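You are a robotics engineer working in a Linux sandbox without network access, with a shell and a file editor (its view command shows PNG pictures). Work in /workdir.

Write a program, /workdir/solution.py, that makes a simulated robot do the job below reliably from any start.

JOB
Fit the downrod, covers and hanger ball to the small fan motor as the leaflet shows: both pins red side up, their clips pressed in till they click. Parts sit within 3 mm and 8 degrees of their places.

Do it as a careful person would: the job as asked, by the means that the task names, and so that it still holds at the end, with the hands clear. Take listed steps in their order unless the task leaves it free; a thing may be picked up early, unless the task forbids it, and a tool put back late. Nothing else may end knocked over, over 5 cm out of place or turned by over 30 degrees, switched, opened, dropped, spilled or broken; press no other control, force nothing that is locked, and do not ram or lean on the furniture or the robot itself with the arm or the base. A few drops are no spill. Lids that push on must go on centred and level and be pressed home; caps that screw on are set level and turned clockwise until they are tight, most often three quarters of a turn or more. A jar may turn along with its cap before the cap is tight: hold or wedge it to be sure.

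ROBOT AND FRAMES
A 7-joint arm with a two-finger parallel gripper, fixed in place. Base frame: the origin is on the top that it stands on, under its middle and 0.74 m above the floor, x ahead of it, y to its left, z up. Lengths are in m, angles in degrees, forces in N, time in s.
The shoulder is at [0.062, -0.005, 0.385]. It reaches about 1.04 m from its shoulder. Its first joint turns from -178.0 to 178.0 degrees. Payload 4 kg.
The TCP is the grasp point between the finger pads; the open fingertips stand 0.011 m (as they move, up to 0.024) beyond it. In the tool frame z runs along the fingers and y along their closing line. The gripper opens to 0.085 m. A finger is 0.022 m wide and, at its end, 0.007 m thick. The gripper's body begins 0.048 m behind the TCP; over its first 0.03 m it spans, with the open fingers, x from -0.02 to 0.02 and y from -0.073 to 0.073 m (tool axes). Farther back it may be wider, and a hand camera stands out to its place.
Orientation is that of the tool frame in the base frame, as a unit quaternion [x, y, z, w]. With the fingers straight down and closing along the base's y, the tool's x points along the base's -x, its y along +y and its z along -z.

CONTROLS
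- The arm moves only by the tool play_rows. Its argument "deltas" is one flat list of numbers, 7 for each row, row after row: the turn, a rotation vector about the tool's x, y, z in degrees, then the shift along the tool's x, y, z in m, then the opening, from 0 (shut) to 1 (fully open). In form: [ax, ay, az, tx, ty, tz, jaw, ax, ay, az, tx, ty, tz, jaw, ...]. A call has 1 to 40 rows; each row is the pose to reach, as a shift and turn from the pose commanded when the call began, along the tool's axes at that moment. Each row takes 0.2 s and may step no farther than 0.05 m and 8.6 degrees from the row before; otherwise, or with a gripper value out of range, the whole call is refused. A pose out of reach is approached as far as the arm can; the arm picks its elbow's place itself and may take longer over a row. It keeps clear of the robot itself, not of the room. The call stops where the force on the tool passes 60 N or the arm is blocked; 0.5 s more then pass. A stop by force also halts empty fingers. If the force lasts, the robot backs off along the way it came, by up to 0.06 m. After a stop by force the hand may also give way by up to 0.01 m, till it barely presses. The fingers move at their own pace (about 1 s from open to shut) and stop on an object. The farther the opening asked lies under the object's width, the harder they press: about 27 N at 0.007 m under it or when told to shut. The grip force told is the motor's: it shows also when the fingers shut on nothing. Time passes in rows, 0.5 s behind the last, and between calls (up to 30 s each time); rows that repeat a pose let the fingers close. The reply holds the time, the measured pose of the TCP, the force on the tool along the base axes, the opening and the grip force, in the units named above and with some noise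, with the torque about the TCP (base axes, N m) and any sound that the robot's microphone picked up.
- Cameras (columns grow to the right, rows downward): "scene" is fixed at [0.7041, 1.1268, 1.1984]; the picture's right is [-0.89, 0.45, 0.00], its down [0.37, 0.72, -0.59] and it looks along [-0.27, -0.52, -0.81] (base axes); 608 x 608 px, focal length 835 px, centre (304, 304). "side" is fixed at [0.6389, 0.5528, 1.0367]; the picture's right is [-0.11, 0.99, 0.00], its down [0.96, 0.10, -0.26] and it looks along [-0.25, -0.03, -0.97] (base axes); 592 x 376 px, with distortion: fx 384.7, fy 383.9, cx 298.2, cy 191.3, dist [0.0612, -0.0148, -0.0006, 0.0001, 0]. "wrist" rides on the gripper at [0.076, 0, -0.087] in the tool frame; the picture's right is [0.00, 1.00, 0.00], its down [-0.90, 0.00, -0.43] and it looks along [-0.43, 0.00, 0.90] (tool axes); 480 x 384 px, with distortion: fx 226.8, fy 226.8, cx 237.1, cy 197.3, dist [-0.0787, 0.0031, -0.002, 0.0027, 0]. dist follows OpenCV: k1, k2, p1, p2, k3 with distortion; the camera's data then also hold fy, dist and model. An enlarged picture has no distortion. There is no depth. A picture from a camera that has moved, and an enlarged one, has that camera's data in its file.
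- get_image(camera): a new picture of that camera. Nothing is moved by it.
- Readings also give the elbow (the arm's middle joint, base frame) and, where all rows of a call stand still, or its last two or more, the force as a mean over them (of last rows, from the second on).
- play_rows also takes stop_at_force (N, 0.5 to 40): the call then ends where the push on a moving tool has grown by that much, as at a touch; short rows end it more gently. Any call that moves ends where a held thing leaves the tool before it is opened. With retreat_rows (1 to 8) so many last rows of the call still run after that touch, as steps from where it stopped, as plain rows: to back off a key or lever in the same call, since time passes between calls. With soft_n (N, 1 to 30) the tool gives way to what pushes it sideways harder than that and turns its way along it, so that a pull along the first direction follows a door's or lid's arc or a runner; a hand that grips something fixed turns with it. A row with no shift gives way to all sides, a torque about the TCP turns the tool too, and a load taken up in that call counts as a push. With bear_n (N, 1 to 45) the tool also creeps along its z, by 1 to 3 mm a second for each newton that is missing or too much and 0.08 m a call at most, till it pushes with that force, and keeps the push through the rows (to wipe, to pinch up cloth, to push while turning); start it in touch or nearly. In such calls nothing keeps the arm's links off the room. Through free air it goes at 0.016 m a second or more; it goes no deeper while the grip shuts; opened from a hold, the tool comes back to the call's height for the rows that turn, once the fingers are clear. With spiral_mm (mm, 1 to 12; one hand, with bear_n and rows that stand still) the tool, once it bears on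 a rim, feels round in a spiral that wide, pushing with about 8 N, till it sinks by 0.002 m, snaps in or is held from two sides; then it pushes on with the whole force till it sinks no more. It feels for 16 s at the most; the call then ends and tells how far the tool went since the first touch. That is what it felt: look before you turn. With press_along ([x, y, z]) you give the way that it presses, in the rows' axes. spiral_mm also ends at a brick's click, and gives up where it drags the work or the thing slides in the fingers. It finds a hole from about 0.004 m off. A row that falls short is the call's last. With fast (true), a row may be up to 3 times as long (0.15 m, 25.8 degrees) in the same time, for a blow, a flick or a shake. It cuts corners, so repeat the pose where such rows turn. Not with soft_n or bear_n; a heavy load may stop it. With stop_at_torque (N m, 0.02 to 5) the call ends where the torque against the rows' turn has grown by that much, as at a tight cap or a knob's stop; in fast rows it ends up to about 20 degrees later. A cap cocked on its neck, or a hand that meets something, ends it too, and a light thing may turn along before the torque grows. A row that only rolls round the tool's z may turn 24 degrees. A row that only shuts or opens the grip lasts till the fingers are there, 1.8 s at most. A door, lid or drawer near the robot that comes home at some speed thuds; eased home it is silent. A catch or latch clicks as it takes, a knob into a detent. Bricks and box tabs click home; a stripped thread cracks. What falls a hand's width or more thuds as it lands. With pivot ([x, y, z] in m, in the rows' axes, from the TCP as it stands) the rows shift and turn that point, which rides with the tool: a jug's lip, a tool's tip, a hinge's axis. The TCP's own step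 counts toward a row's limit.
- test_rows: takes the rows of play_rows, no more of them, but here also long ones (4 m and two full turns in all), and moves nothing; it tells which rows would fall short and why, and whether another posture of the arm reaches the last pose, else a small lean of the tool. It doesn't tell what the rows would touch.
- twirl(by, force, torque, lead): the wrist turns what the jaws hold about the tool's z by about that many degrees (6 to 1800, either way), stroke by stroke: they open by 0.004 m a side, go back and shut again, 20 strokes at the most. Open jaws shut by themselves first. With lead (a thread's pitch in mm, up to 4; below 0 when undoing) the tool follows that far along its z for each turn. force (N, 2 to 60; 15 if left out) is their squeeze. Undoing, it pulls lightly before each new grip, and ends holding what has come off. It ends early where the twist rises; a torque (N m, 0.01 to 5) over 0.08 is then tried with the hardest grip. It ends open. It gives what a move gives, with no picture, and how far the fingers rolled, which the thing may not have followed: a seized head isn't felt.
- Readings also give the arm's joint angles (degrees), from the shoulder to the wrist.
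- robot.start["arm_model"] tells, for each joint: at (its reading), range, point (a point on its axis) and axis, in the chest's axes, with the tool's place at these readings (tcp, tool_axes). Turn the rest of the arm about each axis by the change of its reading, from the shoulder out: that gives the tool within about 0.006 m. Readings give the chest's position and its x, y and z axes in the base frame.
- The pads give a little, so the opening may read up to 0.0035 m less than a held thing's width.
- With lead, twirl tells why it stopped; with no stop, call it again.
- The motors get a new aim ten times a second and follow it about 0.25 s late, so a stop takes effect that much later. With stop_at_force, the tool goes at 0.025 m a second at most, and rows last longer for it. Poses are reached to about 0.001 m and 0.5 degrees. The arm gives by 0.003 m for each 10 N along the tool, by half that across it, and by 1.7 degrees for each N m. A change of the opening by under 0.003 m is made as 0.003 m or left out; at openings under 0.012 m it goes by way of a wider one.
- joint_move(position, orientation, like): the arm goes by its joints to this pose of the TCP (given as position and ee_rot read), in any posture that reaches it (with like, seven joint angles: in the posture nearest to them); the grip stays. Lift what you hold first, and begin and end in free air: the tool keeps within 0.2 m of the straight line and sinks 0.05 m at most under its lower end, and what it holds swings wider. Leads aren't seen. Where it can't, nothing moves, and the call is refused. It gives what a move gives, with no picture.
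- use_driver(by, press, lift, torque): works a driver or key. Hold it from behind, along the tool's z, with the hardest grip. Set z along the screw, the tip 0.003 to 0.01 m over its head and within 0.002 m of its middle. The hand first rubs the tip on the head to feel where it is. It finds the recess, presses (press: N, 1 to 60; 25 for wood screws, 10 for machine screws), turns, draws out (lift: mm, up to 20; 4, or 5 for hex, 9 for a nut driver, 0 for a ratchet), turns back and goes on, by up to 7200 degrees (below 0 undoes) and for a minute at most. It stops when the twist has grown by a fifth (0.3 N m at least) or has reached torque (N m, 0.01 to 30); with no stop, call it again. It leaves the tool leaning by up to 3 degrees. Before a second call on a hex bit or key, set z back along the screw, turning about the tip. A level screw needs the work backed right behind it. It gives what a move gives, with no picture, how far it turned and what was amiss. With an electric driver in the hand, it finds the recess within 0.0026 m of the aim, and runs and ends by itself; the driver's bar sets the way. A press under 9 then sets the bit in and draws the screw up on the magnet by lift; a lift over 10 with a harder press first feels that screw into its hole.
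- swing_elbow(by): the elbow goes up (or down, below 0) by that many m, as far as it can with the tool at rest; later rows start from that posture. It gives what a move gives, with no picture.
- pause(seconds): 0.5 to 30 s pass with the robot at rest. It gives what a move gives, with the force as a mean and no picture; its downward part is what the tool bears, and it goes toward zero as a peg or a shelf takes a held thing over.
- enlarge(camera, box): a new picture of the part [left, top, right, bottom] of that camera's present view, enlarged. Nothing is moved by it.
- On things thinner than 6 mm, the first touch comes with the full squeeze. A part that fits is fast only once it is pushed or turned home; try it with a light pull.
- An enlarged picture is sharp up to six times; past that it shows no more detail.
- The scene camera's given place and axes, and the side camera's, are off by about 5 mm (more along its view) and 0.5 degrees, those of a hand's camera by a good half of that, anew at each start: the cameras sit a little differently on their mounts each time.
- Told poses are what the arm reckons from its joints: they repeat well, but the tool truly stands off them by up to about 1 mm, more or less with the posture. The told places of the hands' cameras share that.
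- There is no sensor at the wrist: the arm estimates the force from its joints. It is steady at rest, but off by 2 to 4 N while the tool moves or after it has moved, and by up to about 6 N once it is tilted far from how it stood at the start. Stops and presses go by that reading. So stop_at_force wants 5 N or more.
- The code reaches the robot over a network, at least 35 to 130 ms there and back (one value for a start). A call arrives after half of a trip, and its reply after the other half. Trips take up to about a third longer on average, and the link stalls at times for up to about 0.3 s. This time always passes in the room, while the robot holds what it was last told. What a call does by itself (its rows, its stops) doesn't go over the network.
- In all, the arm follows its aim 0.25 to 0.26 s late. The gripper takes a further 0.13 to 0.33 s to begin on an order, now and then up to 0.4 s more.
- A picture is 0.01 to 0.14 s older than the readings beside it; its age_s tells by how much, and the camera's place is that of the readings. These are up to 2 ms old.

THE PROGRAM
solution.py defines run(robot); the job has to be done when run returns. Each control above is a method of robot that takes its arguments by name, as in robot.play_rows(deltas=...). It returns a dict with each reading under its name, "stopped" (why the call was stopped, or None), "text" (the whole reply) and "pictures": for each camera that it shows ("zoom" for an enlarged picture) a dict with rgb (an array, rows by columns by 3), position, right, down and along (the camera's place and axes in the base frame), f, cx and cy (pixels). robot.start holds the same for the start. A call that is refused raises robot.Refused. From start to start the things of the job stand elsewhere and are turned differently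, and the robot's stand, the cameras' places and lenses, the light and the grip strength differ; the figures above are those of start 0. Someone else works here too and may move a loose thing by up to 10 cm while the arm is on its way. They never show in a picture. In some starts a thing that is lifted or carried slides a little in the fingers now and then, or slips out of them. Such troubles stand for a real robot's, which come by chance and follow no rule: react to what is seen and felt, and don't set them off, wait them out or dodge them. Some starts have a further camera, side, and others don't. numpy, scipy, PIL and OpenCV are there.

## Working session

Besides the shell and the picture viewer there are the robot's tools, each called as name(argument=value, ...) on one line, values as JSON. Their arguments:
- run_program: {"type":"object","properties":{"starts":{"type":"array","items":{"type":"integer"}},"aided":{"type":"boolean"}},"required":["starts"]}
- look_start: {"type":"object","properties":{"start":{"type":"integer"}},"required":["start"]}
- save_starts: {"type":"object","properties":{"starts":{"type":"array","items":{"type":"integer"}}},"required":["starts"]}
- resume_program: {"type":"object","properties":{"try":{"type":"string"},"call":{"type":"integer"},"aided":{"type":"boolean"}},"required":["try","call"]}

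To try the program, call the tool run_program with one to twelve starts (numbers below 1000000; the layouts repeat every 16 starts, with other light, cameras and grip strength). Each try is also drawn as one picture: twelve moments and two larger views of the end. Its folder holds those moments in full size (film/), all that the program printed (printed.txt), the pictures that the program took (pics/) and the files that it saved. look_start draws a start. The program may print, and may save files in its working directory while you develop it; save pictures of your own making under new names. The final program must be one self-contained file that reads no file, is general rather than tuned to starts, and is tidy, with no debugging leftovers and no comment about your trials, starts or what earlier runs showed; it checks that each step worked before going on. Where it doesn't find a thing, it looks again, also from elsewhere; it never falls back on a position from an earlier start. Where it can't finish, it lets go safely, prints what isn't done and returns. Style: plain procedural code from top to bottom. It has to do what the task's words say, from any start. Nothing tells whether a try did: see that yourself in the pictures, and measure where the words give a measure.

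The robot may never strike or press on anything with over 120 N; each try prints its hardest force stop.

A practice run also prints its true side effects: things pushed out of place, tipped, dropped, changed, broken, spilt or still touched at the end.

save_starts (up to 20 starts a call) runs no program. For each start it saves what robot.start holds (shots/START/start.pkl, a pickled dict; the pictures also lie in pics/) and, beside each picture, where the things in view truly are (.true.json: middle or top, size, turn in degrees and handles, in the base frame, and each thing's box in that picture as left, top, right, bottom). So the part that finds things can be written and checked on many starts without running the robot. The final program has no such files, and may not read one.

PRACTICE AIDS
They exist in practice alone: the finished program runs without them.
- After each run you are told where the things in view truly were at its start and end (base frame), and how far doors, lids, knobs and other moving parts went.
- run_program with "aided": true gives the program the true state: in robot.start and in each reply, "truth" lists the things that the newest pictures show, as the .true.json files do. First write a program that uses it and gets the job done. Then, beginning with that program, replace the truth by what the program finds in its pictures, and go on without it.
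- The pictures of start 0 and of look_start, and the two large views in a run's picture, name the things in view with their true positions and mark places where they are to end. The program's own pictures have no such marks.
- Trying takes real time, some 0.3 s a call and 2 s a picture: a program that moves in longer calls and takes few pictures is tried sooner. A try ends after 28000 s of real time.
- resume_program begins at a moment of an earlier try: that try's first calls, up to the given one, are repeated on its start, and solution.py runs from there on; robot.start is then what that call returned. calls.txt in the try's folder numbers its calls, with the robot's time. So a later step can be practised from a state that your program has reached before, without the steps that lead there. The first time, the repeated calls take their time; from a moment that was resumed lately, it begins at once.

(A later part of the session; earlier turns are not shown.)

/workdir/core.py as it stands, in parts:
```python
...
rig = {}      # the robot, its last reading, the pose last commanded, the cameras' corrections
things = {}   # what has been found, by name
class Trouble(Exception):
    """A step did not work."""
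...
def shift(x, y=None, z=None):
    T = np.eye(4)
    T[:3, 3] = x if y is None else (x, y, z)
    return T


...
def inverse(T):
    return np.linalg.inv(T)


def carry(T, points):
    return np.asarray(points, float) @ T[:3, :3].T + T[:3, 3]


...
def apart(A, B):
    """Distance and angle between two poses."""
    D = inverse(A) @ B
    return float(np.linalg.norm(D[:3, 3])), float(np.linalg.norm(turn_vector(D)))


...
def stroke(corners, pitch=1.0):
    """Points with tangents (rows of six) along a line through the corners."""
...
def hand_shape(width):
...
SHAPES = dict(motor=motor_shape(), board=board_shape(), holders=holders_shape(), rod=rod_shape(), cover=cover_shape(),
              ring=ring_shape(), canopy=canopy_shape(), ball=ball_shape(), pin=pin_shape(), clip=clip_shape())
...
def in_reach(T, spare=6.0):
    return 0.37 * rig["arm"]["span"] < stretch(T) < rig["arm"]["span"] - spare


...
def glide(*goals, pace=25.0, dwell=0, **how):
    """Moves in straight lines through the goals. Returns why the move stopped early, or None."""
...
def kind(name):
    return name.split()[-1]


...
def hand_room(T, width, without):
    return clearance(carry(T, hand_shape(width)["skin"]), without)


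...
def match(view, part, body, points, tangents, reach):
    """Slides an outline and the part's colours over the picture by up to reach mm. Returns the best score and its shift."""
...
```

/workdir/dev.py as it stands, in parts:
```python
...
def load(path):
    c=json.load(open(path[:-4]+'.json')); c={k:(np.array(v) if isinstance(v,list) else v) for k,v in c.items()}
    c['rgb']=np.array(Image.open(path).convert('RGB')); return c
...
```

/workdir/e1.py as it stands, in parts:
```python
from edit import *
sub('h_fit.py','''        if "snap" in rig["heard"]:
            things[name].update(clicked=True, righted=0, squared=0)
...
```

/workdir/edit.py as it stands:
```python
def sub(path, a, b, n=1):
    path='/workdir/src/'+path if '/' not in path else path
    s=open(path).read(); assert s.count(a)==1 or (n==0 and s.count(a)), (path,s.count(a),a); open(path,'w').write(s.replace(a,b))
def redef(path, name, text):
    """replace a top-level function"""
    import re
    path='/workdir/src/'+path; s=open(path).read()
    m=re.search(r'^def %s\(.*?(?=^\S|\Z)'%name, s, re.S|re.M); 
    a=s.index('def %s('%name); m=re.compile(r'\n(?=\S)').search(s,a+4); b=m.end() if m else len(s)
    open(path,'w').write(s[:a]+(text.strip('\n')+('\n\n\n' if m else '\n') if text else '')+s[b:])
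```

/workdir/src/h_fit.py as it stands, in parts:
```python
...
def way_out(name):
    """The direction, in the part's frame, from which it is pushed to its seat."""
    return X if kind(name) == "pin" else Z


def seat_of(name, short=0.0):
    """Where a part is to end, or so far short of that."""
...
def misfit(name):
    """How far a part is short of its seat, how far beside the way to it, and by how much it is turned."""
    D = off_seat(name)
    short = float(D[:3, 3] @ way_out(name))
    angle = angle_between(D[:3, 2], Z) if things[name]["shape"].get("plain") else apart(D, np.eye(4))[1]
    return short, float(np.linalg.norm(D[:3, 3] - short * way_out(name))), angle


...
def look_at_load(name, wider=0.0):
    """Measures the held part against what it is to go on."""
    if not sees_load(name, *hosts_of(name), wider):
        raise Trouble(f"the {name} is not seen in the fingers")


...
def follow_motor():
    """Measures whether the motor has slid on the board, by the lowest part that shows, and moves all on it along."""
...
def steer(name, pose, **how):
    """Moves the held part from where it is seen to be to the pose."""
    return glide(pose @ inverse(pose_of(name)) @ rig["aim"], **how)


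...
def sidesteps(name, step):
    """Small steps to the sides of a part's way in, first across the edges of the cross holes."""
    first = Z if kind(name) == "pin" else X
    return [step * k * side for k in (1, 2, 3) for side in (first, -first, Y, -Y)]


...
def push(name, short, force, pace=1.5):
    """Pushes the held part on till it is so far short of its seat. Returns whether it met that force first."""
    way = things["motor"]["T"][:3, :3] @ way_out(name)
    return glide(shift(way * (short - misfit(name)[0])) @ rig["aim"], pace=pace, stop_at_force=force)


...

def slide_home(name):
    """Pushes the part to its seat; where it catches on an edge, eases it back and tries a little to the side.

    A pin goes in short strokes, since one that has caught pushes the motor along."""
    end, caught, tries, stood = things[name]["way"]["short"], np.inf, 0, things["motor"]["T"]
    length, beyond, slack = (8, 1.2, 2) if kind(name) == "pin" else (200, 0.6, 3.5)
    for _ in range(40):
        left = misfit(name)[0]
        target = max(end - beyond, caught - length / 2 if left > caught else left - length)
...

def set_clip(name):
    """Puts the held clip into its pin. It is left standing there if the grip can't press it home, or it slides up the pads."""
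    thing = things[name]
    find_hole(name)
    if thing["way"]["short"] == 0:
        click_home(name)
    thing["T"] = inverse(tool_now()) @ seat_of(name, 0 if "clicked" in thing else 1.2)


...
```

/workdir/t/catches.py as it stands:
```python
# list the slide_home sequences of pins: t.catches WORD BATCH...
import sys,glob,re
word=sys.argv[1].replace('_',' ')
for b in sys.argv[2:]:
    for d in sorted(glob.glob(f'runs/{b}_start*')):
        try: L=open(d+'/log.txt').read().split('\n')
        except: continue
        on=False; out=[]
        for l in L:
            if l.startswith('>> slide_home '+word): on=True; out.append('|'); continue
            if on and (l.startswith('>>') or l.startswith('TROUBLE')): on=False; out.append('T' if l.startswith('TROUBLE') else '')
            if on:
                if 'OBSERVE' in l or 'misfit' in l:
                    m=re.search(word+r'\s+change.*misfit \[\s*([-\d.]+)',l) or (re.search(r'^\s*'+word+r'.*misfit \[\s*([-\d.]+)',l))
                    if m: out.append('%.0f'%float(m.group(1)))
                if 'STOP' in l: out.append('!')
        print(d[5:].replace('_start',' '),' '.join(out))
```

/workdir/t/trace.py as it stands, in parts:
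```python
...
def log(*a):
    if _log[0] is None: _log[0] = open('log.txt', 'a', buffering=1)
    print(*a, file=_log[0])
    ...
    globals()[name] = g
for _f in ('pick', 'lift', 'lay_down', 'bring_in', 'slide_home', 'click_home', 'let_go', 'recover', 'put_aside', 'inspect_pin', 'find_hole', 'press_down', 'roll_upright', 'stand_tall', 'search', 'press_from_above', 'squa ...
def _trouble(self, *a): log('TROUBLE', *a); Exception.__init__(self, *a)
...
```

```bash
cd /workdir; cat > e1_.py <<'EOF'
from edit import *
redef('h_fit.py', 'push', '''def push(name, short, force=None, pace=1.5):
    """Pushes the held part on till it is so far short of its seat. Returns whether it met that force first.

    With no force to stop at, it goes in one quick stroke."""
    way = things["motor"]["T"][:3, :3] @ way_out(name)
    how = dict(pace=pace, stop_at_force=force) if force else {}
    return glide(shift(way * (short - misfit(name)[0])) @ rig["aim"], **how)
''')
redef('h_fit.py', 'slide_home', '''def step_aside(name, line, step):
    """Moves the hand across the part's way in, to this step beside the point where it stood before."""
    axes = seat_of(name)[:3, :3]
    aside = ((line - rig["aim"][:3, 3]) @ axes + step) * (1 - way_out(name))
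    glide(shift(axes @ aside) @ rig["aim"], pace=1)


def slide_home(name):
    """Lowers the part to its seat; where it catches on an edge, eases it back and tries a little to the side."""
    caught, tries, steps = np.inf, 0, sidesteps(name, 0.9)
    for _ in range(30):
        stopped = push(name, -0.6, min(7 + tries / 2, 10))
        look_at_load(name)
        left = misfit(name)[0]
        if left < 7:
            return
        push(name, left + (3 if stopped else 5), 15)
        if left < caught - 2:
            look_at_load(name)
            steer(name, seat_of(name, misfit(name)[0]), pace=1, stop_at_force=12)
            line, tries = rig["aim"][:3, 3], 0
        if tries == len(steps):
            break
        step_aside(name, line, steps[tries])
        caught, tries = left, tries + 1
    raise Trouble(f"the {name} does not slide home")


def push_through(name):
    """Pushes a pin through the cross holes; where it catches, draws it back till the rod stands free and tries to the side.

    Quick strokes carry the upper pin's tip over the holes' edges, on which it is apt to lodge and tip the rod."""
    end, line, stood, steps = things[name]["way"]["short"], rig["aim"][:3, 3], things["motor"]["T"], sidesteps(name, 0.5)
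    while steps and apart(stood, things["motor"]["T"])[0] < 25:
        left, seat = misfit(name)[0], seat_of(name)
        target = max(end - 1.2, 27 if left > 31 else 8 if left > 12 else -2)
        stopped = push(name, target, None if name == "upper pin" and target > 0 else 7)
        follow_motor()
        look_at_load(name)
        left = misfit(name)[0]
        if target < end and left < end + 5.5:
            return
        if stopped or left > target + 4:
            push(name, left + min(apart(seat, seat_of(name))[0], 9) + 6, 15, pace=3)
            step_aside(name, line, steps.pop(0) * (2 if left > 39 else 1))
            follow_motor()
    raise Trouble(f"the {name} does not slide home")
''')
sub('h_fit.py', '''        set_clip(name)
    else:
        slide_home(name)
''', '''        set_clip(name)
    elif kind(name) == "pin":
        push_through(name)
    else:
        slide_home(name)
''')
EOF
python3 e1_.py; rm e1_.py; sed -i "s/'slide_home', 'click_home'/'slide_home', 'push_through', 'click_home'/" t/trace.py; sed -i "s/l.startswith('>> slide_home '+word)/l.startswith(('>> slide_home '+word,'>> push_through '+word))/" t/catches.py; ./build.sh; cat t/offs.py | head -40; python3 -m t.offs 033 032 031 026 019 2>&1 | cut -c1-200 | tail -110
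```

```text
# reading offset (kit frame) at the clip's press, against what came of it
from dev import *
import glob,sys,re
def load(d,n): return pickle.load(open(f'{d}/view{n:03d}.pkl','rb'))
def nums(s): return [float(x) for x in re.findall(r'-?\d+\.?\d*',s)]
for b in sys.argv[1:]:
  for d in sorted(glob.glob(f'runs/{b}_start*')):
    L=open(d+'/log.txt').read().split('\n'); last=[];out=''
    for k,l in enumerate(L):
        m=re.search(r'view (\d+) wrist',l)
        if m: last.append(int(m.group(1)))
        if l.startswith('>> click_home'):
            name=l[14:].strip(); pin=name.replace('clip','pin'); os_=[]
            for n in last[-3:]:
                v=load(d,n); o=(camera_pose(v['picture'])@inverse(v['mount']))[:3,3]-v['tool'][:3,3]
                if np.abs(o).max()>0.1: os_.append(v['things']['board'][0][:3,:3].T@o)
            snap=False;roll=None;before=[nums(re.findall(r'\[([^\]]*)\]',x)[3])[2] for x in L[k-8:k] if x.strip().startswith(pin+' change')]
            for x in L[k+1:]:
                if x.startswith('>> let_go') or x.startswith('TROUBLE'): break
                snap|='snap' in x
                if roll is None and x.strip().startswith(pin+' change'): roll=nums(re.findall(r'\[([^\]]*)\]',x)[3])[2]
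            out+=' | %s off %s %s roll %s->%s'%(name[0],np.mean(os_,axis=0)[:2].round(1) if os_ else '', 'ok' if snap else 'FAIL',before[-1] if before else '',roll)
    print(d[5:].replace('_start',' '),out)
033 236  | l off [-0.2 -0.9] ok roll -1.3->-2.0
033 237  | l off [-0.2 -0.1] ok roll -0.1->0.4
033 238  | l off [ 0.5 -0.2] ok roll 0.3->-4.9
033 239  | u off [0.8 0. ] ok roll -0.2->-0.8
033 240  | l off [0.  0.1] ok roll -2.0->-5.7 | u off [0.8 0.9] ok roll -1.1->-2.1
033 241  | l off [1.  0.2] ok roll 0.6->0.9 | u off [0.9 0.1] ok roll -0.1->-5.2
033 242  | l off [0.7 0.8] ok roll 2.5->-7.1 | u off [0.5 0.4] ok roll -0.4->2.6
033 243  | l off [-1.1  0.2] ok roll 0.4->0.0 | u off [-1.  -0.1] ok roll 0.2->0.1
033 244  | l off [-0.2  0.5] ok roll -2.6->-3.7 | u off [0.4 0.9] ok roll -1.7->-1.6
033 245  | l off [0.8 1.4] ok roll -1.0->-2.1 | u off [0.8 0.9] ok roll 0.0->-0.6
033 246  | l off [-1.1 -0.2] ok roll -1.6->-1.4 | u off [-1.1 -0.2] ok roll -0.1->-1.8
033 247  | l off [-1.7  0.5] ok roll -3.6->0.7 | u off [-1.4  0.4] ok roll -0.7->-0.7
032 228  | l off [-0.5  0.3] FAIL roll -0.7->-0.2 | u off [0.5 1.1] FAIL roll -0.1->-0.6
032 229  | l off [ 0.6 -0.3] FAIL roll -0.3->1.1 | u off [ 0.7 -0.5] FAIL roll -0.5->-0.8
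032 230  | l off [ 0.6 -0.2] FAIL roll 2.0->2.0 | u off [ 0.7 -0.3] FAIL roll -1.7->0.2
032 231  | l off [-0.2  0. ] FAIL roll -1.6->-0.9 | u off [-0.5  0.7] FAIL roll -1.0->-1.9
032 232  | l off [-0.1  0.3] FAIL roll -1.2->-1.7
032 233  | l off [ 0.2 -0.4] FAIL roll -1.6->-1.3 | u off [-1.1 -0.3] FAIL roll -1.7->-1.9
032 234  | l off [ 0.  -0.2] FAIL roll -2.1->-0.0 | u off [-0.5 -0. ] FAIL roll -0.5->-0.7
032 235  | l off [-0.2  0.3] FAIL roll -0.2->-0.5
031 175  | l off [-0.1  0.2] FAIL roll -0.9->-7.0 | u off [-1.  -0.2] FAIL roll -1.6->-1.5
031 212  | l off [-0.1  0.3] ok roll -0.3->-2.1 | u off [ 1. -0.] FAIL roll -1.1->-1.2
031 218  | l off [ 0.3 -0.1] ok roll -0.3->-0.7
031 220  | l off [0.8 0.4] ok roll -1.8->-4.0 | u off [0.9 0.3] FAIL roll -0.3->1.0
031 224  | l off [0.4 0.1] ok roll -1.4->-2.5 | u off [-1.4  0.6] FAIL roll 0.2->-2.5
031 225  | l off [0.1 0.7] ok roll -1.8->-4.7 | u off [0.3 0.6] FAIL roll -0.8->-1.1
031 226  | l off [-0.1 -0.7] ok roll -1.2->-1.1 | u off [ 0.  -0.6] FAIL roll -0.3->1.3
031 227  | l off [0.4 0.3] ok roll 2.1->-1.2 | u off [ 0.2 -1.2] FAIL roll 0.3->-4.1
026 188  | l off [-0.5  0.9] ok roll -0.2->-0.1 | u off [-0.4  0.8] ok roll -1.0->-0.9
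026 189  | l off [-0.6  0.1] FAIL roll 0.5->None | u off [0.2 1.2] ok roll -0.1->-0.6
026 190  | l off [-0.2  0.4] ok roll -1.0->-0.9 | u off [-0.4  0.2] ok roll -0.8->0.0
026 191  | l off [-0.1  0.1] ok roll -1.3->-1.7 | u off [-0.6 -0.2] FAIL roll 0.2->-0.8
026 192  | l off [-0.2  0. ] ok roll 2.6->3.2 | u off [0.9 0. ] ok roll -1.5->-3.4
026 193  | l off [0.1 0.4] ok roll -0.8->-1.1 | u off [ 0.4 -0. ] ok roll -1.0->-1.0
026 194  | l off [-0.2 -0.8] ok roll -1.0->-1.5 | u off [-0.2 -1.1] ok roll -1.2->-1.0
026 195  | l off [-1.2  0.2] ok roll 0.5->3.4 | u off [-1.4  0.4] ok roll -1.5->-0.6
026 196  | l off [-0.8  0.3] ok roll -0.9->-0.8 | u off [0.7 1.1] ok roll -1.5->-1.4
026 197  | l off [0.4 0.6] ok roll -1.5->-2.0 | u off [0.5 0.7] ok roll -3.4->-3.1
026 198  | l off [-0.1 -0.5] ok roll ->-1.0 | u off [-0.3 -0.6] ok roll -1.0->-0.9
026 199  | l off [-0.1  0.1] FAIL roll -1.4->-1.6
019 154  | l off [ 0. -0.] ok roll 1.4->1.5 | u off [-0.8 -0.1] ok roll 0.7->1.3
019 155  | l off [-0.1 -0.4] ok roll 0.9->0.8 | u off [-0.6 -0.4] ok roll -0.4->6.4
019 157  | l off [0.1 0.3] ok roll 1.2->-5.9 | u off [ 0.8 -0.2] ok roll -0.8->-1.1
019 158  | l off [0.  0.6] ok roll -1.2->-1.4 | u off [0.  0.5] ok roll 0.3->-0.8
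019 160  | l off [-0.1  0.5] ok roll -0.5->-0.4 | u off [ 0.5 -1. ] ok roll -0.9->-0.5
019 162  | l off [0.6 0.5] ok roll -0.5->-0.8 | u off [0.6 0.2] ok roll -0.6->-0.6
019 164  | l off [-0.3  0.5] ok roll -1.7->-2.1 | u off [0.4 0.6] ok roll -1.6->-1.5
019 165  | l off [ 1.  -0.5] ok roll -2.4->-2.2
019 167  | l off [0.2 0.1] ok roll -1.7->-1.7 | u off [ 0.5 -0.7] ok roll -0.7->-0.9
019 169  | l off [0.1 0.5] ok roll -1.1->-1.3 | u off [ 0.7 -0. ] ok roll -1.0->-1.1
019 172  | l off [-0.5 -0.8] ok roll -0.5->-0.7 | u off [-0.6 -1. ] ok roll -0.2->0.2
019 175  | l off [-0.2  0.1] FAIL roll -0.6->-1.2 | l off [-0.3  0.2] FAIL roll -0.8->-0.5 | l off [-0.1  0.4] FAIL roll -1.3->-1.0
```

```bash
cd /workdir; awk '/DONE upper pin/{f=1} f' runs/033_start236/log.txt | grep -E "PLAN|TROUBLE|>> |SLID|LIKELIEST|upper clip change|DONE" | cut -c1-190 | head -60; echo; grep -l "lay_down .* clip" runs/*/log.txt | tr '\n' ' '; echo; grep -E "PLAN .* clip.*short 6" runs/0[1-3]*/log.txt | cut -c1-150
```

```text
DONE upper pin [-0.1  0.6  3.8] [ 14.9   0.6 225.9] [-0.9  0.6 -3.7]
PLAN upper clip cpu 5 ('[-0.  5. 57.] [ 90.   0. 180.]', 'w 1 cost 0', 'direct short 0 roll 0')
>> pick upper clip
      upper clip change [-0.3 -0.4  0.3] [ 0.   1.8 -0.3] now [-205.3 -115.6   14. ] [ 0.   1.8 -0.3] 
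      upper clip change [ 0.2 -0.1  0. ] [-0.1  0.  -0.2] now [-205.1 -115.6   14. ] [-0.1  1.8 -0.5] 
      upper clip change [-0.1  0.1 -0.1] [ 0.6  0.2 -0.5] now [-205.2 -115.5   14. ] [ 0.5  2.1 -1. ] 
>> lift upper clip
      upper clip change [-0.1  0.7  0.2] [-0.4 -0.   0.6] now [-205.  -115.7   59.7] [-0.4 -0.3 -0.4] 
>> bring_in upper clip
      upper clip change [ 0.1  0.2 -0.6] [ 0.  -0.   0.1] now [-51.5   0.9 260.1] [-0.8  0.   0.1] misfit [43.7 30.2  0.3]
      upper clip change [ 0.  -0.5  0.7] [ 1.  -0.5 -0.6] now [-21.2   0.2 240.4] [-0.3 -0.6 -0.5] misfit [24.   0.4  1.1]
LIKELIEST upper clip of 36 q 0.87 colour 1.00 [ 0.2  1.1 -0.8] [ 0.1 -1.1  0.8] cpu 2
SLID? upper clip True
      upper clip change [-0.1 -1.7  1.2] [ 0.3  0.1 -0.9] now [-21.1  -0.3 240.8] [ 0.1 -1.6 -0.6] misfit [24.4  1.   2. ]
      upper clip change [ 0.  -0.4  1.3] [0.3 0.1 0.7] now [-20.8   0.5 239. ] [-0.7 -0.1  0.7] misfit [22.6  0.4  0.9]
PLAN upper clip cpu 0 None
PLAN upper clip cpu 0 ('[ 1.3  7.1 54.4] [  88.7    0.7 -178.6]', 'w 1 cost 0', 'direct short 6 roll 0')
>> bring_in upper clip
      upper clip change [-0.1  1.2 -2.3] [-1.3  0.8  0.5] now [-50.9   1.8 258.3] [-2.5  0.7  0.6] misfit [41.9 29.7  1.7]
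      upper clip change [ 0.  -0.7  0.8] [ 0.6 -0.2 -1.1] now [-21.3  -0.3 240.8] [-0.3 -0.2 -1.2] misfit [24.4  1.2  1.5]
      upper clip change [-0.1  1.6 -0.6] [-0.8  0.7  1.7] now [-21.8   2.7 236.7] [-1.9  0.8  1.9] misfit [20.4  1.8  2.2]
LIKELIEST upper clip of 36 q 0.91 colour 1.00 [ 0.  -0.6 -0.1] [ 0.5  0.3 -0.9] cpu 2
SLID? upper clip False
      upper clip change [ 0.1 -1.1  1.5] [ 0.3 -0.1 -0.8] now [-21.2  -0.4 236.3] [-0.8 -0.1 -0.8] misfit [20.   1.4  0.9]
>> find_hole upper clip
      upper clip change [-0.2  0.4 -1.3] [-0.6  0.5 -0.1] now [-20.8   1.7 220. ] [-1.8  0.4  0.1] misfit [3.6 0.5 0.8]
>> let_go upper clip
>> inspect_clip upper clip
LIKELIEST upper clip of 25 q 0.94 colour 1.00 [-21.2  -0.1 217.5] [-2.6  1.  -5.1] cpu 2
      upper clip change [ 0.2 -0.   0. ] [0.1 0.1 0. ] now [-21.   -0.1 217.5] [-2.4  1.1 -5.1] misfit [1.2 0.8 5.4]
>> press_from_above upper clip
>> press_down upper clip 7
>> inspect_clip upper clip
LIKELIEST upper clip of 5 q 0.95 colour 1.00 [-21.5  -6.9 216.7] [ 1.  -0.4 -4.1] cpu 1
      upper clip change [ 0.8 -0.4 -2. ] [ 0.2  0.1 -0.2] now [-20.7  -7.5 214.8] [ 1.2 -0.3 -4.3] misfit [-2.4  2.   4.9]
DONE upper clip [-2.4  2.   4.9] [-20.7  -7.5 214.8] [ 1.2 -0.3 -4.3]

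runs/017_start136/log.txt runs/019_start175/log.txt runs/025_start177/log.txt runs/027_start203/log.txt runs/029_start218/log.txt runs/030_start218/log.txt 
runs/032_start235/log.txt:PLAN upper clip cpu 0 ('[ 0.5  6.7 54.9] [-91.2   0.5 179.7]', 'w 1 cost 0', 'direct short 6 roll 0')
runs/033_start236/log.txt:PLAN upper clip cpu 0 ('[ 1.3  7.1 54.4] [  88.7    0.7 -178.6]', 'w 1 cost 0', 'direct short 6 roll 0')
runs/033_start239/log.txt:PLAN lower clip cpu 0 ('[-0.  23.6 46.9] [  90.    27.7 -179.9]', 'w 1 cost 25', 'direct short 6 roll 0')
runs/033_start241/log.txt:PLAN upper clip cpu 0 ('[-0.4  1.8 56. ] [ -87.9    6.1 -179.6]', 'w 1 cost 0', 'direct short 6 roll 0')
```

```bash
cd /workdir; cat > t/cwander.py <<'EOF'
# in-hand clip changes (y,z) at each look from lift to click
import sys,glob,re
def nums(s): return [float(x) for x in re.findall(r'-?\d+\.?\d*',s)]
for b in sys.argv[1:]:
  for d in sorted(glob.glob(f'runs/{b}_start*')):
    L=open(d+'/log.txt').read().split('\n'); on=None; out=''
    for k,l in enumerate(L):
        m=re.match(r'>> lift (\w+ clip)',l)
        if m: on=m.group(1); out=on[0]+' '; cum=[0,0]; continue
        if not on: continue
        if l.startswith('>> bring_in'): out+='|B '
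        if l.startswith('>> find_hole'): out+='|F '
        if l.startswith('SLID?'): out+='S!' if 'True' in l else 's'
        if l.startswith('LIKELIEST '+on): lk=nums(re.findall(r'\[([^\]]*)\]',l)[0])
        if l.startswith('SLID?') and 'True' in l: cum=[cum[0]+lk[1],cum[1]+lk[2]]
        if l.startswith('OBSERVE') and on in l: q=l.split('[[')[1].split(']]')[0]; q=nums(q)
        if l.strip().startswith(on+' change'):
            c=nums(re.findall(r'\[([^\]]*)\]',l)[0]); cum=[cum[0]+c[1],cum[1]+c[2]]
            out+='(%.1f %.1f s%.2f/%.2f) '%(c[1],c[2],q[2],q[3])
        if l.startswith(('>> click_home','>> let_go','TROUBLE')):
            print(d[5:].replace('_start',' '),out,l[3:9]); on=None
EOF
python3 -m t.cwander 033 032 | cut -c1-260
```

```text
033 236 l (0.4 0.0 s0.82/0.89) |B (0.2 -0.3 s0.99/0.89) (0.3 -0.2 s0.97/0.88) (0.3 0.1 s0.97/0.88) (0.2 0.1 s0.97/0.88) |F (-0.8 -0.4 s0.92/0.78)  click_
033 236 u (0.7 0.2 s0.70/0.49) |B (0.2 -0.6 s0.86/0.65) (-0.5 0.7 s0.69/0.64) S!(-1.7 1.2 s0.78/0.64) (-0.4 1.3 s0.76/0.64) |B (1.2 -2.3 s0.92/0.66) (-0.7 0.8 s0.85/0.65) (1.6 -0.6 s0.75/0.64) s(-1.1 1.5 s0.70/0.62) |F (0.4 -1.3 s0.82/0.52)  let_go
033 237 l (0.0 0.0 s0.98/0.86) |B (0.1 -0.4 s0.98/0.87) (0.2 0.5 s0.96/0.56) (0.5 0.2 s0.96/0.55) (0.1 0.1 s0.96/0.53) |F (-0.2 -0.1 s0.98/0.44)  click_
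033 238 l (1.4 -0.4 s0.98/0.88) |B (-1.7 0.5 s0.98/0.93) (-0.1 0.4 s0.96/0.92) (0.0 0.0 s0.97/0.92) (-0.2 0.1 s0.98/0.93) s|F (-0.2 0.1 s0.97/0.86)  click_
033 239 l (0.7 -0.2 s1.00/0.87) |B (-1.6 1.6 s1.00/0.86) (0.2 1.2 s0.98/0.84) (0.2 0.3 s1.00/0.74) (0.1 -0.0 s1.00/0.74) |B (0.1 -1.3 s0.99/0.84) (-0.2 1.2 s0.99/0.74) (0.3 0.2 s0.99/0.70) (-0.1 -0.0 s1.00/0.81) |F (-0.1 0.2 s0.99/0.53)  let_go
033 239 u (-0.1 0.2 s0.94/0.56) |B (-0.6 -0.4 s0.86/0.63) (-0.7 1.0 s0.95/0.62) (0.1 -0.0 s0.95/0.58) (0.1 0.1 s0.95/0.52) |F (-0.0 0.0 s0.95/0.24)  click_
033 240 l (-0.1 -0.0 s0.99/0.88) |B (-1.1 -0.3 s0.97/0.92) (0.5 0.2 s0.98/0.45) (-0.1 0.2 s0.99/0.45) (0.1 -0.1 s0.99/0.44) |F (-0.2 -0.1 s0.99/0.29)  click_
033 240 u (-0.5 0.1 s0.90/0.66) |B (-0.4 -0.6 s0.97/0.69) (-0.4 0.9 s0.96/0.69) (-0.0 0.1 s0.96/0.60) (0.1 0.2 s0.96/0.54) |F (-0.9 -0.2 s0.91/0.24)  click_
033 241 l (-2.7 0.8 s0.98/0.88) |B (-2.3 0.7 s0.98/0.95) |B (-0.0 -0.0 s0.98/0.95) (0.2 -0.3 s0.97/0.94) (0.0 -0.2 s0.95/0.94) (0.3 -0.2 s0.94/0.94) |F (0.0 -0.0 s0.93/0.87)  click_
033 241 u (0.0 -0.0 s0.90/0.51) |B (-1.4 1.0 s0.70/0.62) (-1.2 0.6 s0.78/0.60) |B (-0.1 -1.3 s0.86/0.65) (0.1 -0.2 s0.72/0.65) (-0.4 0.8 s0.80/0.65) (0.8 -0.9 s0.94/0.69) |B (0.1 -0.6 s0.91/0.71) (-0.1 0.4 s0.90/0.71) (-0.1 -0.0 s0.86/0.70) (-0.0 0.3 s0.92/0.7
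033 242 l (-0.6 -0.5 s0.91/0.86) |B (-1.1 0.2 s1.00/0.88) (0.5 0.3 s0.97/0.88) (0.2 0.1 s0.98/0.86) (0.1 0.0 s0.97/0.86) |F (-0.1 0.6 s0.96/0.81)  click_
033 242 u (-0.7 0.0 s0.82/0.56) |B (-0.6 0.6 s0.98/0.68) (0.1 0.1 s0.91/0.68) (0.2 0.4 s0.92/0.67) (0.1 0.1 s0.88/0.66) |F (-0.3 -0.0 s0.94/0.60)  click_
033 243 l (-0.7 0.0 s0.99/0.87) |B (-0.5 0.2 s0.97/0.88) (0.3 0.3 s0.99/0.87) (0.1 -0.0 s0.99/0.88) (-0.1 0.1 s0.96/0.88) |F (0.0 -0.0 s0.93/0.80)  click_
033 243 u (-1.0 0.0 s0.94/0.60) |B (-0.6 -0.5 s0.98/0.70) (0.2 0.1 s0.97/0.69) (-0.2 0.3 s0.97/0.68) (-0.2 0.1 s0.96/0.68) |F (-0.1 -0.3 s0.89/0.56)  click_
033 244 l (-0.2 -0.0 s0.96/0.88) |B (-0.3 -0.3 s0.97/0.90) (0.3 0.6 s0.96/0.74) (0.0 -0.1 s0.94/0.72) (0.1 0.2 s0.96/0.70) |F (-0.4 0.0 s0.95/0.40)  click_
033 244 u (-0.4 0.2 s0.88/0.65) |B (-0.6 -0.4 s0.95/0.71) (0.0 2.0 s0.82/0.66) s(-0.0 0.5 s0.81/0.60) (0.0 -0.4 s0.80/0.55) |F (-0.2 0.7 s0.78/0.24)  click_
033 245 l (-0.6 -0.0 s0.97/0.88) |B (0.3 -0.1 s0.98/0.88) (-0.2 0.1 s0.98/0.45) (-0.9 0.2 s0.99/0.45) (0.4 -0.1 s0.97/0.41) |F (-0.5 0.1 s0.99/0.28)  click_
033 245 u (-1.0 -0.4 s0.92/0.68) |B (-0.9 -0.3 s0.91/0.72) (-0.4 0.4 s0.98/0.68) (-0.0 0.1 s0.97/0.60) (-0.2 0.3 s0.98/0.53) |F (-0.4 -0.3 s0.94/0.24)  click_
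033 246 l (0.2 0.1 s0.98/0.86) |B (0.0 1.2 s0.99/0.86) (-0.5 0.0 s0.99/0.69) (-0.2 0.1 s0.98/0.66) (0.1 -0.3 s0.99/0.58) |F (-0.2 0.2 s0.97/0.44)  click_
033 246 u (-0.1 0.3 s0.84/0.64) |B (-0.9 -0.2 s0.89/0.68) (-0.0 0.4 s0.96/0.62) (-0.1 0.3 s0.95/0.61) (-0.0 0.1 s0.96/0.49) |F (0.3 -0.2 s0.93/0.23)  click_
033 247 l (-0.7 0.1 s0.95/0.85) |B (0.4 0.7 s0.99/0.84) (-0.3 0.1 s0.99/0.45) (-0.0 0.0 s1.00/0.18) (-0.0 0.3 s0.99/0.45) |F (-0.0 -0.0 s1.00/0.18)  click_
033 247 u (-0.6 0.2 s0.80/0.57) s|B (-0.5 0.4 s0.92/0.58) (-0.2 0.5 s0.93/0.55) (0.0 -0.0 s0.94/0.53) (-0.0 0.0 s0.90/0.45) |F (0.1 0.0 s0.90/0.14)  click_
032 228 l (-0.0 -0.1 s0.94/0.89) |B (-0.8 -0.8 s0.98/0.92) (-0.1 0.7 s0.93/0.46) s(0.3 0.4 s0.96/0.46) (0.4 -0.4 s0.97/0.43) |F (-0.1 0.0 s0.96/0.29)  click_
032 228 u (-0.5 0.2 s0.94/0.69) |B (-0.5 1.1 s0.94/0.69) (-0.3 0.3 s0.85/0.68) (-0.1 0.1 s0.84/0.60) (-0.3 -0.0 s0.84/0.54) |F (0.3 -0.4 s0.83/0.24)  click_
032 229 l (-0.9 0.1 s0.94/0.89) |B (0.4 0.9 s0.99/0.58) (-0.1 0.0 s0.00/0.00) (0.0 -0.0 s0.00/0.00) (-0.1 0.0 s0.00/0.00) |F (-0.1 0.0 s0.00/0.00)  click_
032 229 u (0.7 -0.3 s0.91/0.69) |B (-1.9 0.7 s0.95/0.69) (0.1 0.0 s0.97/0.67) (-0.0 0.1 s0.97/0.62) (0.0 -0.1 s0.97/0.54) |F (0.2 -0.2 s0.98/0.26)  click_
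032 230 l (-0.3 0.2 s0.94/0.84) |B (-1.0 0.7 s0.98/0.89) (0.1 0.0 s0.88/0.88) s(-0.2 0.3 s0.88/0.88) (0.1 -0.3 s0.89/0.88) |F (-0.3 0.2 s0.91/0.89) (0.0 0.1 s0.93/0.89) (-0.2 0.2 s0.86/0.82) s click_
032 230 u (-0.3 -0.1 s0.79/0.50) |B (-0.4 2.0 s0.97/0.62) (0.0 0.2 s0.96/0.62) (-0.1 0.1 s0.93/0.61) (0.1 -0.0 s0.94/0.61) |F (0.1 -0.2 s0.95/0.54)  click_
032 231 l (-0.2 -0.1 s0.98/0.88) |B (-0.1 0.5 s0.98/0.88) (0.2 0.0 s0.97/0.55) (0.0 0.0 s0.96/0.54) (-0.1 0.0 s0.99/0.43) |F (-0.3 -0.1 s0.97/0.37)  click_
032 231 u (-0.6 -0.2 s0.98/0.68) |B (-0.6 0.4 s0.98/0.70) (-0.0 0.1 s0.96/0.70) (-0.1 0.1 s0.96/0.65) (-0.0 0.1 s0.98/0.55) |F (-0.1 -0.4 s0.98/0.27)  click_
032 232 l (-0.5 -0.3 s0.98/0.86) |B (0.2 0.2 s0.98/0.86) (-0.1 -0.1 s0.92/0.45) (0.0 0.0 s0.96/0.45) (-0.0 0.0 s0.99/0.17) |F (-0.3 -0.1 s0.98/0.30)  click_
032 233 l (0.4 0.0 s0.98/0.88) |B (1.0 -0.6 s0.99/0.88) (0.3 0.5 s0.97/0.71) (0.2 0.1 s0.95/0.76) (0.0 0.2 s0.98/0.74) |F (0.0 -0.2 s0.99/0.47)  click_
032 233 u (-0.1 0.3 s0.95/0.66) |B (-1.0 0.7 s0.98/0.68) (0.3 -0.1 s0.96/0.68) (0.1 0.1 s0.96/0.64) (-0.1 -0.1 s0.98/0.54) |F (-0.5 -0.3 s0.87/0.25)  click_
032 234 l (1.0 0.1 s0.95/0.92) |B (0.8 -1.1 s0.98/0.90) (-0.0 0.9 s0.96/0.51) (0.1 0.1 s0.97/0.57) (0.2 0.1 s0.98/0.57) |F (-0.8 0.4 s1.00/0.33)  click_
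032 234 u (0.5 0.3 s0.88/0.62) s|B (-0.8 0.7 s0.95/0.66) (0.2 0.2 s0.96/0.66) (-0.1 0.0 s0.95/0.65) (-0.1 -0.1 s0.96/0.56) |F (0.3 -0.3 s0.98/0.29)  click_
032 235 l (-0.3 0.4 s0.95/0.83) |B (0.7 -0.6 s0.99/0.85) (0.3 0.5 s0.97/0.84) (0.1 0.1 s0.96/0.84) (-0.0 0.1 s0.97/0.84) |F (0.2 0.1 s0.91/0.76)  click_
032 235 u (1.0 0.1 s0.89/0.48) |B (-1.0 2.0 s0.85/0.62) (-0.6 0.4 s0.79/0.63) |B (-0.2 -0.5 s0.85/0.65) (0.2 -1.0 s0.92/0.73) (0.0 -0.1 s0.94/0.73) (0.1 -0.0 s0.96/0.73) |F (0.2 -0.4 s0.96/0.65)  let_go
```

```bash
cd /workdir; cat dev.py | head -60; ls runs/033_start236/state*; sed -n '/^def fingertip/,/^def /p;/^def hand_shape/,/^[A-Z@d]/p' core.py | head -50
```

```text
import json,numpy as np,cv2
from PIL import Image
def load(path):
    c=json.load(open(path[:-4]+'.json')); c={k:(np.array(v) if isinstance(v,list) else v) for k,v in c.items()}
    c['rgb']=np.array(Image.open(path).convert('RGB')); return c
def pr(c,P):
    d=np.array(P)-c['position']; z=d@c['along']
    return np.stack([c['f']*(d@c['right'])/z+c['cx']-.5,c['f']*(d@c['down'])/z+c['cy']-.5],-1)
def rect(c,O,ex,ey,xr,yr,res=0.1,grid=5,shift=(0,0)):
    """rectified picture on a plane, mm grid"""
    xs=np.arange(xr[0],xr[1],res); ys=np.arange(yr[1],yr[0],-res)
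    X,Y=np.meshgrid(xs,ys); P=np.array(O)+(X[...,None]*np.array(ex)+Y[...,None]*np.array(ey))/1000
    uv=(pr(c,P)+shift).astype(np.float32); im=cv2.remap(c['rgb'],uv[...,0],uv[...,1],cv2.INTER_CUBIC)
    ov=im.copy()
    for x in range(int(np.ceil(xr[0]/grid))*grid,int(xr[1]),grid):
        u=int(round((x-xr[0])/res)); cv2.line(ov,(u,0),(u,len(ys)),(0,255,255),1); 
    for y in range(int(np.ceil(yr[0]/grid))*grid,int(yr[1]),grid):
        v=int(round((yr[1]-y)/res)); cv2.line(ov,(0,v),(len(xs),v),(0,255,255),1)
    im=cv2.addWeighted(im,.75,ov,.25,0)
    for x in range(int(np.ceil(xr[0]/grid))*grid,int(xr[1]),grid): cv2.putText(im,str(x),(int((x-xr[0])/res)+1,10),0,.35,(255,0,255))
    for y in range(int(np.ceil(yr[0]/grid))*grid,int(yr[1]),grid): cv2.putText(im,str(y),(0,int((yr[1]-y)/res)-1),0,.35,(255,0,255))
    return im
def tile(ims,cols,out):
    h=max(i.shape[0] for i in ims);w=max(i.shape[1] for i in ims)
    W=np.zeros((h*((len(ims)+cols-1)//cols),w*cols,3),np.uint8)
    for k,i in enumerate(ims): W[(k//cols)*h:(k//cols)*h+i.shape[0],(k%cols)*w:(k%cols)*w+i.shape[1]]=i
    Image.fromarray(W).save(out)
import pickle,core
from core import *
np.set_printoptions(precision=2,suppress=True,linewidth=200)
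def lenses(): return dict(wrist=estimate(np.eye(4),[3,3,4,.3,.3,.3]),scene=estimate(np.eye(4),[5,5,10,.5,.5,.5]))
def view(run,n,lens=None):
    d=pickle.load(open(f'runs/{run}/view{n:03d}.pkl','rb')); p=d['picture']; p['rgb']=cv2.imdecode(p['rgb'],1)
    if lens is None:
        lens=lenses()
        for k in lens: lens[k]['T']=d['lens'][k]
    if 'arm' not in rig: set_up(types.SimpleNamespace(start=pickle.load(open('shots/0/start.pkl','rb'))))
    if 'arm' in d: rig['arm']=d['arm']
    rig['joints']=d['joints'] if 'joints' in d else (postures(d['tool'],np.zeros(7)) or [np.zeros(7)])[0]
    rig.update(tool=d['tool'],width=d['width'],mount=d['mount'],lens=lens,drift=d.get('drift',np.eye(4)))
    v=make_view(p,d['camera']); v.update(id=n,things=d['things'],truth=d['truth'],call=d['call'],reading=d['tool']); return v
def draw(v,bodies=(),scale=1,others=(),text='',crop=None):
    im=cv2.resize(v['rgb'],None,fx=scale,fy=scale,interpolation=cv2.INTER_CUBIC if scale>1 else cv2.INTER_AREA)
    for b in bodies:
        P,T=outline(v,b,[o for o in others if o is not b])
        for u in (project(v,carry(placed(b,v),P))+.5)*scale-.5: im[min(int(round(u[1])),im.shape[0]-1),min(int(round(u[0])),im.shape[1]-1)]=(255,0,255)
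    if crop: im=np.ascontiguousarray(im[int(crop[1]*scale):int(crop[3]*scale),int(crop[0]*scale):int(crop[2]*scale)])
    cv2.putText(im,f"{v.get('id','')} {text}",(2,12),0,.45,(0,255,255)); return im
def pt(T): return '%s %s'%(np.round(T[:3,3],2),np.round(Rotation.from_matrix(T[:3,:3]).as_euler('ZYX',degrees=True),2))
from scipy.spatial import cKDTree
from scipy.optimize import least_squares
def refine(pairs,unknowns,par,rebuild,reaches=(6,4,3,2),others=(),psig=2.0):
    """joint fit of poses and shape parameters; rebuild(par) resets the bodies' shapes"""
    keys=list(par); p00=np.array([par[k] for k in keys],float)
    for reach in reaches:
        rebuild(par); obs=[]; pairs=[(v,b) for v,b in pairs if len(outline(v,b,[o for o in others if o is not b])[0])>3]
        for v,b in pairs:
            P,T=outline(v,b,[o for o in others if o is not b]); px,n=pixels_and_normals(v,b,P,T); o,c=nearest_edges(v,px,n,reach)
            obs.append((P,T,px+o[:,None]*n,n,np.sqrt(c)))
        T0=[u['T'].copy() for u in unknowns]; last=[None]
runs/033_start236/state054.pkl
runs/033_start236/state107.pkl
runs/033_start236/state217.pkl
runs/033_start236/state334.pkl
runs/033_start236/state386.pkl
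runs/033_start236/state432.pkl
runs/033_start236/state478.pkl
runs/033_start236/state526.pkl
runs/033_start236/state638.pkl
runs/033_start236/state800.pkl
def fingertip(width):
    """How far the fingertips stand beyond the TCP at this opening."""
    return float(np.sqrt(57.15 ** 2 - (width / 2 - 5.7) ** 2) - 32.4)


def hand_shape(width):
def hand_shape(width):
    width = round(2 * width) / 2
    if ("hand", width) not in rig:
        half, tip = width / 2, fingertip(width)
        blocks = [(-20, 20, -42, 42, -85, -48), (-39, 39, -39, 39, -190, -82), (-60, -37, -15, 15, -120, -79),
                  (62, 98, -14, 14, -116, -80), (39, 62, -8, 8, -128, -100), (39, 77, -46, 46, -180, -135)]
        for s in (-1, 1):
            blocks += [(-11, 11, s * half, s * (half + 6.6), tip - 37.5, tip),
                       (-7, 7, s * (half + 6), s * (half + 13.3), tip - 44, tip - 5.5),
                       (-13, 13, s * (half + 2), s * (half + 31), tip - 56, tip - 43)]
            for k in (0.2, 0.5, 0.8):
                inner, outer, z = np.array([half + 4, half + 33, tip - 54]) * (1 - k) + k * np.array([7, 57 + 0.4 * half, -66])
                blocks += [(-19.5, 19.5, s * inner, s * (inner + 20), z - 9, z + 5), (-11, 11, s * inner, s * outer, z - 9, z + 5)]
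        shape = block_shape(blocks, pitch=9.0)
        tips = [stroke([(-x, half + y, tip - z), (x, half + y, tip - z)], 2) for x, y, z in ((11, 6.6, 0), (7, 13.3, 5.5))]
        rig["hand", width] = dict(shape, skin=np.vstack([shape["skin"], both_sides(np.vstack(tips))[:, :3]]))
    return rig["hand", width]


def fingers_shape(width):
def fingertip_presses(slant, gap):
    """Ways to set the fingertips, so far apart, on a clip's loop, whose top lies at this slant from the pin's axis."""
    top = CLIP_PIVOT + np.linalg.norm(CLIP_TOP - CLIP_PIVOT) * Z
    ways = [grip(hand_turn(90 + 90 * side, side * lean), top, -across * side, 0, gap, gap, 3 * lean + across + 6 * (side < 0))
            for lean, across, side in product((0, 4, 7, 10), (0, 4, 7), (1, -1))]
    return [dict(way, T=turned_about(way["T"], CLIP_PIVOT, turn(X, slant))) for way in ways]


@cache
def grips(part):
```

```bash
cd /workdir; sed -n 60,120p dev.py; cat > t/c6.py <<'EOF'
from dev import *
def state(run,n):
    s=pickle.load(open(f'runs/{run}/state{n:03d}.pkl','rb')); rig.clear(); things.clear(); rig.update(s['rig'])
    for k,t in s['things'].items(): things[k]=dict(t,shape=SHAPES[k.split()[-1]])
def mk(p,e):
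    T=shift(p); T[:3,:3]=Rotation.from_euler('ZYX',e,degrees=True).as_matrix(); return T
for run,n,name,p,e in (('033_start236',638,'upper clip',[0,5,57],[90,0,180]),('033_start236',638,'upper clip',[1.3,7.1,54.4],[88.7,.7,-178.6])):
    state(run,n)
    for s in (6,2,0,-2):
        T=seat_of(name,s)@mk(p,e); P=carry(T,hand_shape(1.4)['skin'])
        print(s,{k:round(float(t['shape']['distance'](carry(inverse(t['T']),P)).min()),1) for k,t in things.items() if k in('ball','rod','upper pin')},'opened %.1f'%hand_room(T,4.9,[name]),in_reach(T,3))
EOF
python3 -m t.c6
```

```text
        T0=[u['T'].copy() for u in unknowns]; last=[None]
        def res(x):
            if last[0] is None or np.any(last[0]!=x[:len(keys)]):
                par.update(zip(keys,x)); rebuild(par); last[0]=x[:len(keys)].copy()
            out=[(x[:len(keys)]-p00)/psig]
            for i,u in enumerate(unknowns):
                d=x[len(keys)+6*i:][:6]; u['T']=T0[i]@shift(d[:3])@turn(d[3:]); E=inverse(u['prior'])@u['T']; out.append(np.r_[E[:3,3],turn_vector(E)]/u['spread'])
            for (v,b),(P,T,t,n,c) in zip(pairs,obs):
                Q,U=edges_from(b['shape'],carry(inverse(placed(b,v)),eye_pose(v)[:3,3]))
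                j=cKDTree(np.c_[Q,3*U]).query(np.c_[P,3*T])[1]
                Q=Q[j]+U[j]*np.sum((P-Q[j])*U[j],1)[:,None]
                r=np.sum((project(v,carry(placed(b,v),Q))-t)*n,1); s=0.4*reach
                out.append(c*r/np.sqrt(1+(r/s)**2))
            return np.concatenate(out)
        x=np.r_[[par[k] for k in keys],np.zeros(6*len(unknowns))]
        for it in range(3):
            r=res(x); J=np.array([(res(x+0.004*e)-r)/0.004 for e in np.eye(len(x))]).T
            d=np.linalg.lstsq(J,-r,rcond=None)[0]
            x=min((x+a*d for a in (0,.1,.3,.6,1)),key=lambda y:np.sum(res(y)**2))
        res(x)
    print({k:round(float(v),2) for k,v in par.items()},np.array([support(v,b,others) for v,b in pairs]))

import types,glob
def truth_of(n):
    tr={}
    for f in sorted(glob.glob(f'shots/{n}/pics/*.true.json')):
        for t in json.load(open(f))['things']: tr[(t['name'],tuple(t['centre']))]=t
    return list(tr.values())
def true_things(tr):
    out={}
    rod=[t for t in tr if 'short' in t['name']][0]
    K=shift(rod['centre'][0]*1000,rod['centre'][1]*1000,0)@turn(Z,rod['yaw']-25)@shift(-175,-65,0)
    for n in ('motor','board','holders'): out[n]=estimate(K,[1,1,.4,.05,.05,.3],SHAPES[n])
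    k=0
    for t in tr:
        n=t['name'].split()[-1].replace('downrod','rod'); T=shift(np.array(t['centre'])*1000)@turn(Z,t['yaw'])
        if n=='pin':
            k+=1; R=turn(Y,-t['tilt']) if t['tilt']<60 else turn(Y,-5)@turn(X,90)
            out['pin %d'%k]=estimate(T@R@shift(16,0,0),[1]*6,SHAPES['pin'])
        elif n in ('rod','cover','ring','canopy','ball'):
            if t['tilt']>2: T=shift(T[:3,3])@turn(K[:3,0],t['tilt'])
            out[n]=estimate(T@shift(0,0,-SHAPES[n]['bound'][0][2]),[1]*6,SHAPES[n])
    for i,(x,y) in enumerate(CLIP_BLOCKS): out['clip %d'%(i+1)]=estimate(K@shift(x,y-3.5,13.2)@turn(X,1.),[1]*6,SHAPES['clip'])
    return out
def world(n):
    st=pickle.load(open(f'shots/{n}/start.pkl','rb')); set_up(types.SimpleNamespace(start=st)); things.update(true_things(truth_of(n))); return st
def state(run,n):
    s=pickle.load(open(f'runs/{run}/state{n:03d}.pkl','rb')); rig.clear(); things.clear(); rig.update(s['rig'])
    for k,t in s['things'].items(): things[k]=dict(t,shape=SHAPES[k.split()[-1]])
6 {'rod': 13.4, 'ball': 9.4, 'upper pin': 25.7} opened 9.2 True
2 {'rod': 9.4, 'ball': 5.4, 'upper pin': 21.7} opened 5.2 True
0 {'rod': 7.4, 'ball': 3.4, 'upper pin': 19.7} opened 3.2 True
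-2 {'rod': 5.4, 'ball': 1.4, 'upper pin': 17.7} opened 1.2 True
6 {'rod': 10.6, 'ball': 6.5, 'upper pin': 23.1} opened 6.3 True
2 {'rod': 6.6, 'ball': 2.5, 'upper pin': 19.1} opened 2.3 True
0 {'rod': 4.6, 'ball': 0.6, 'upper pin': 17.1} opened 0.4 True
-2 {'rod': 2.8, 'ball': -1.6, 'upper pin': 15.1} opened -1.8 True
```

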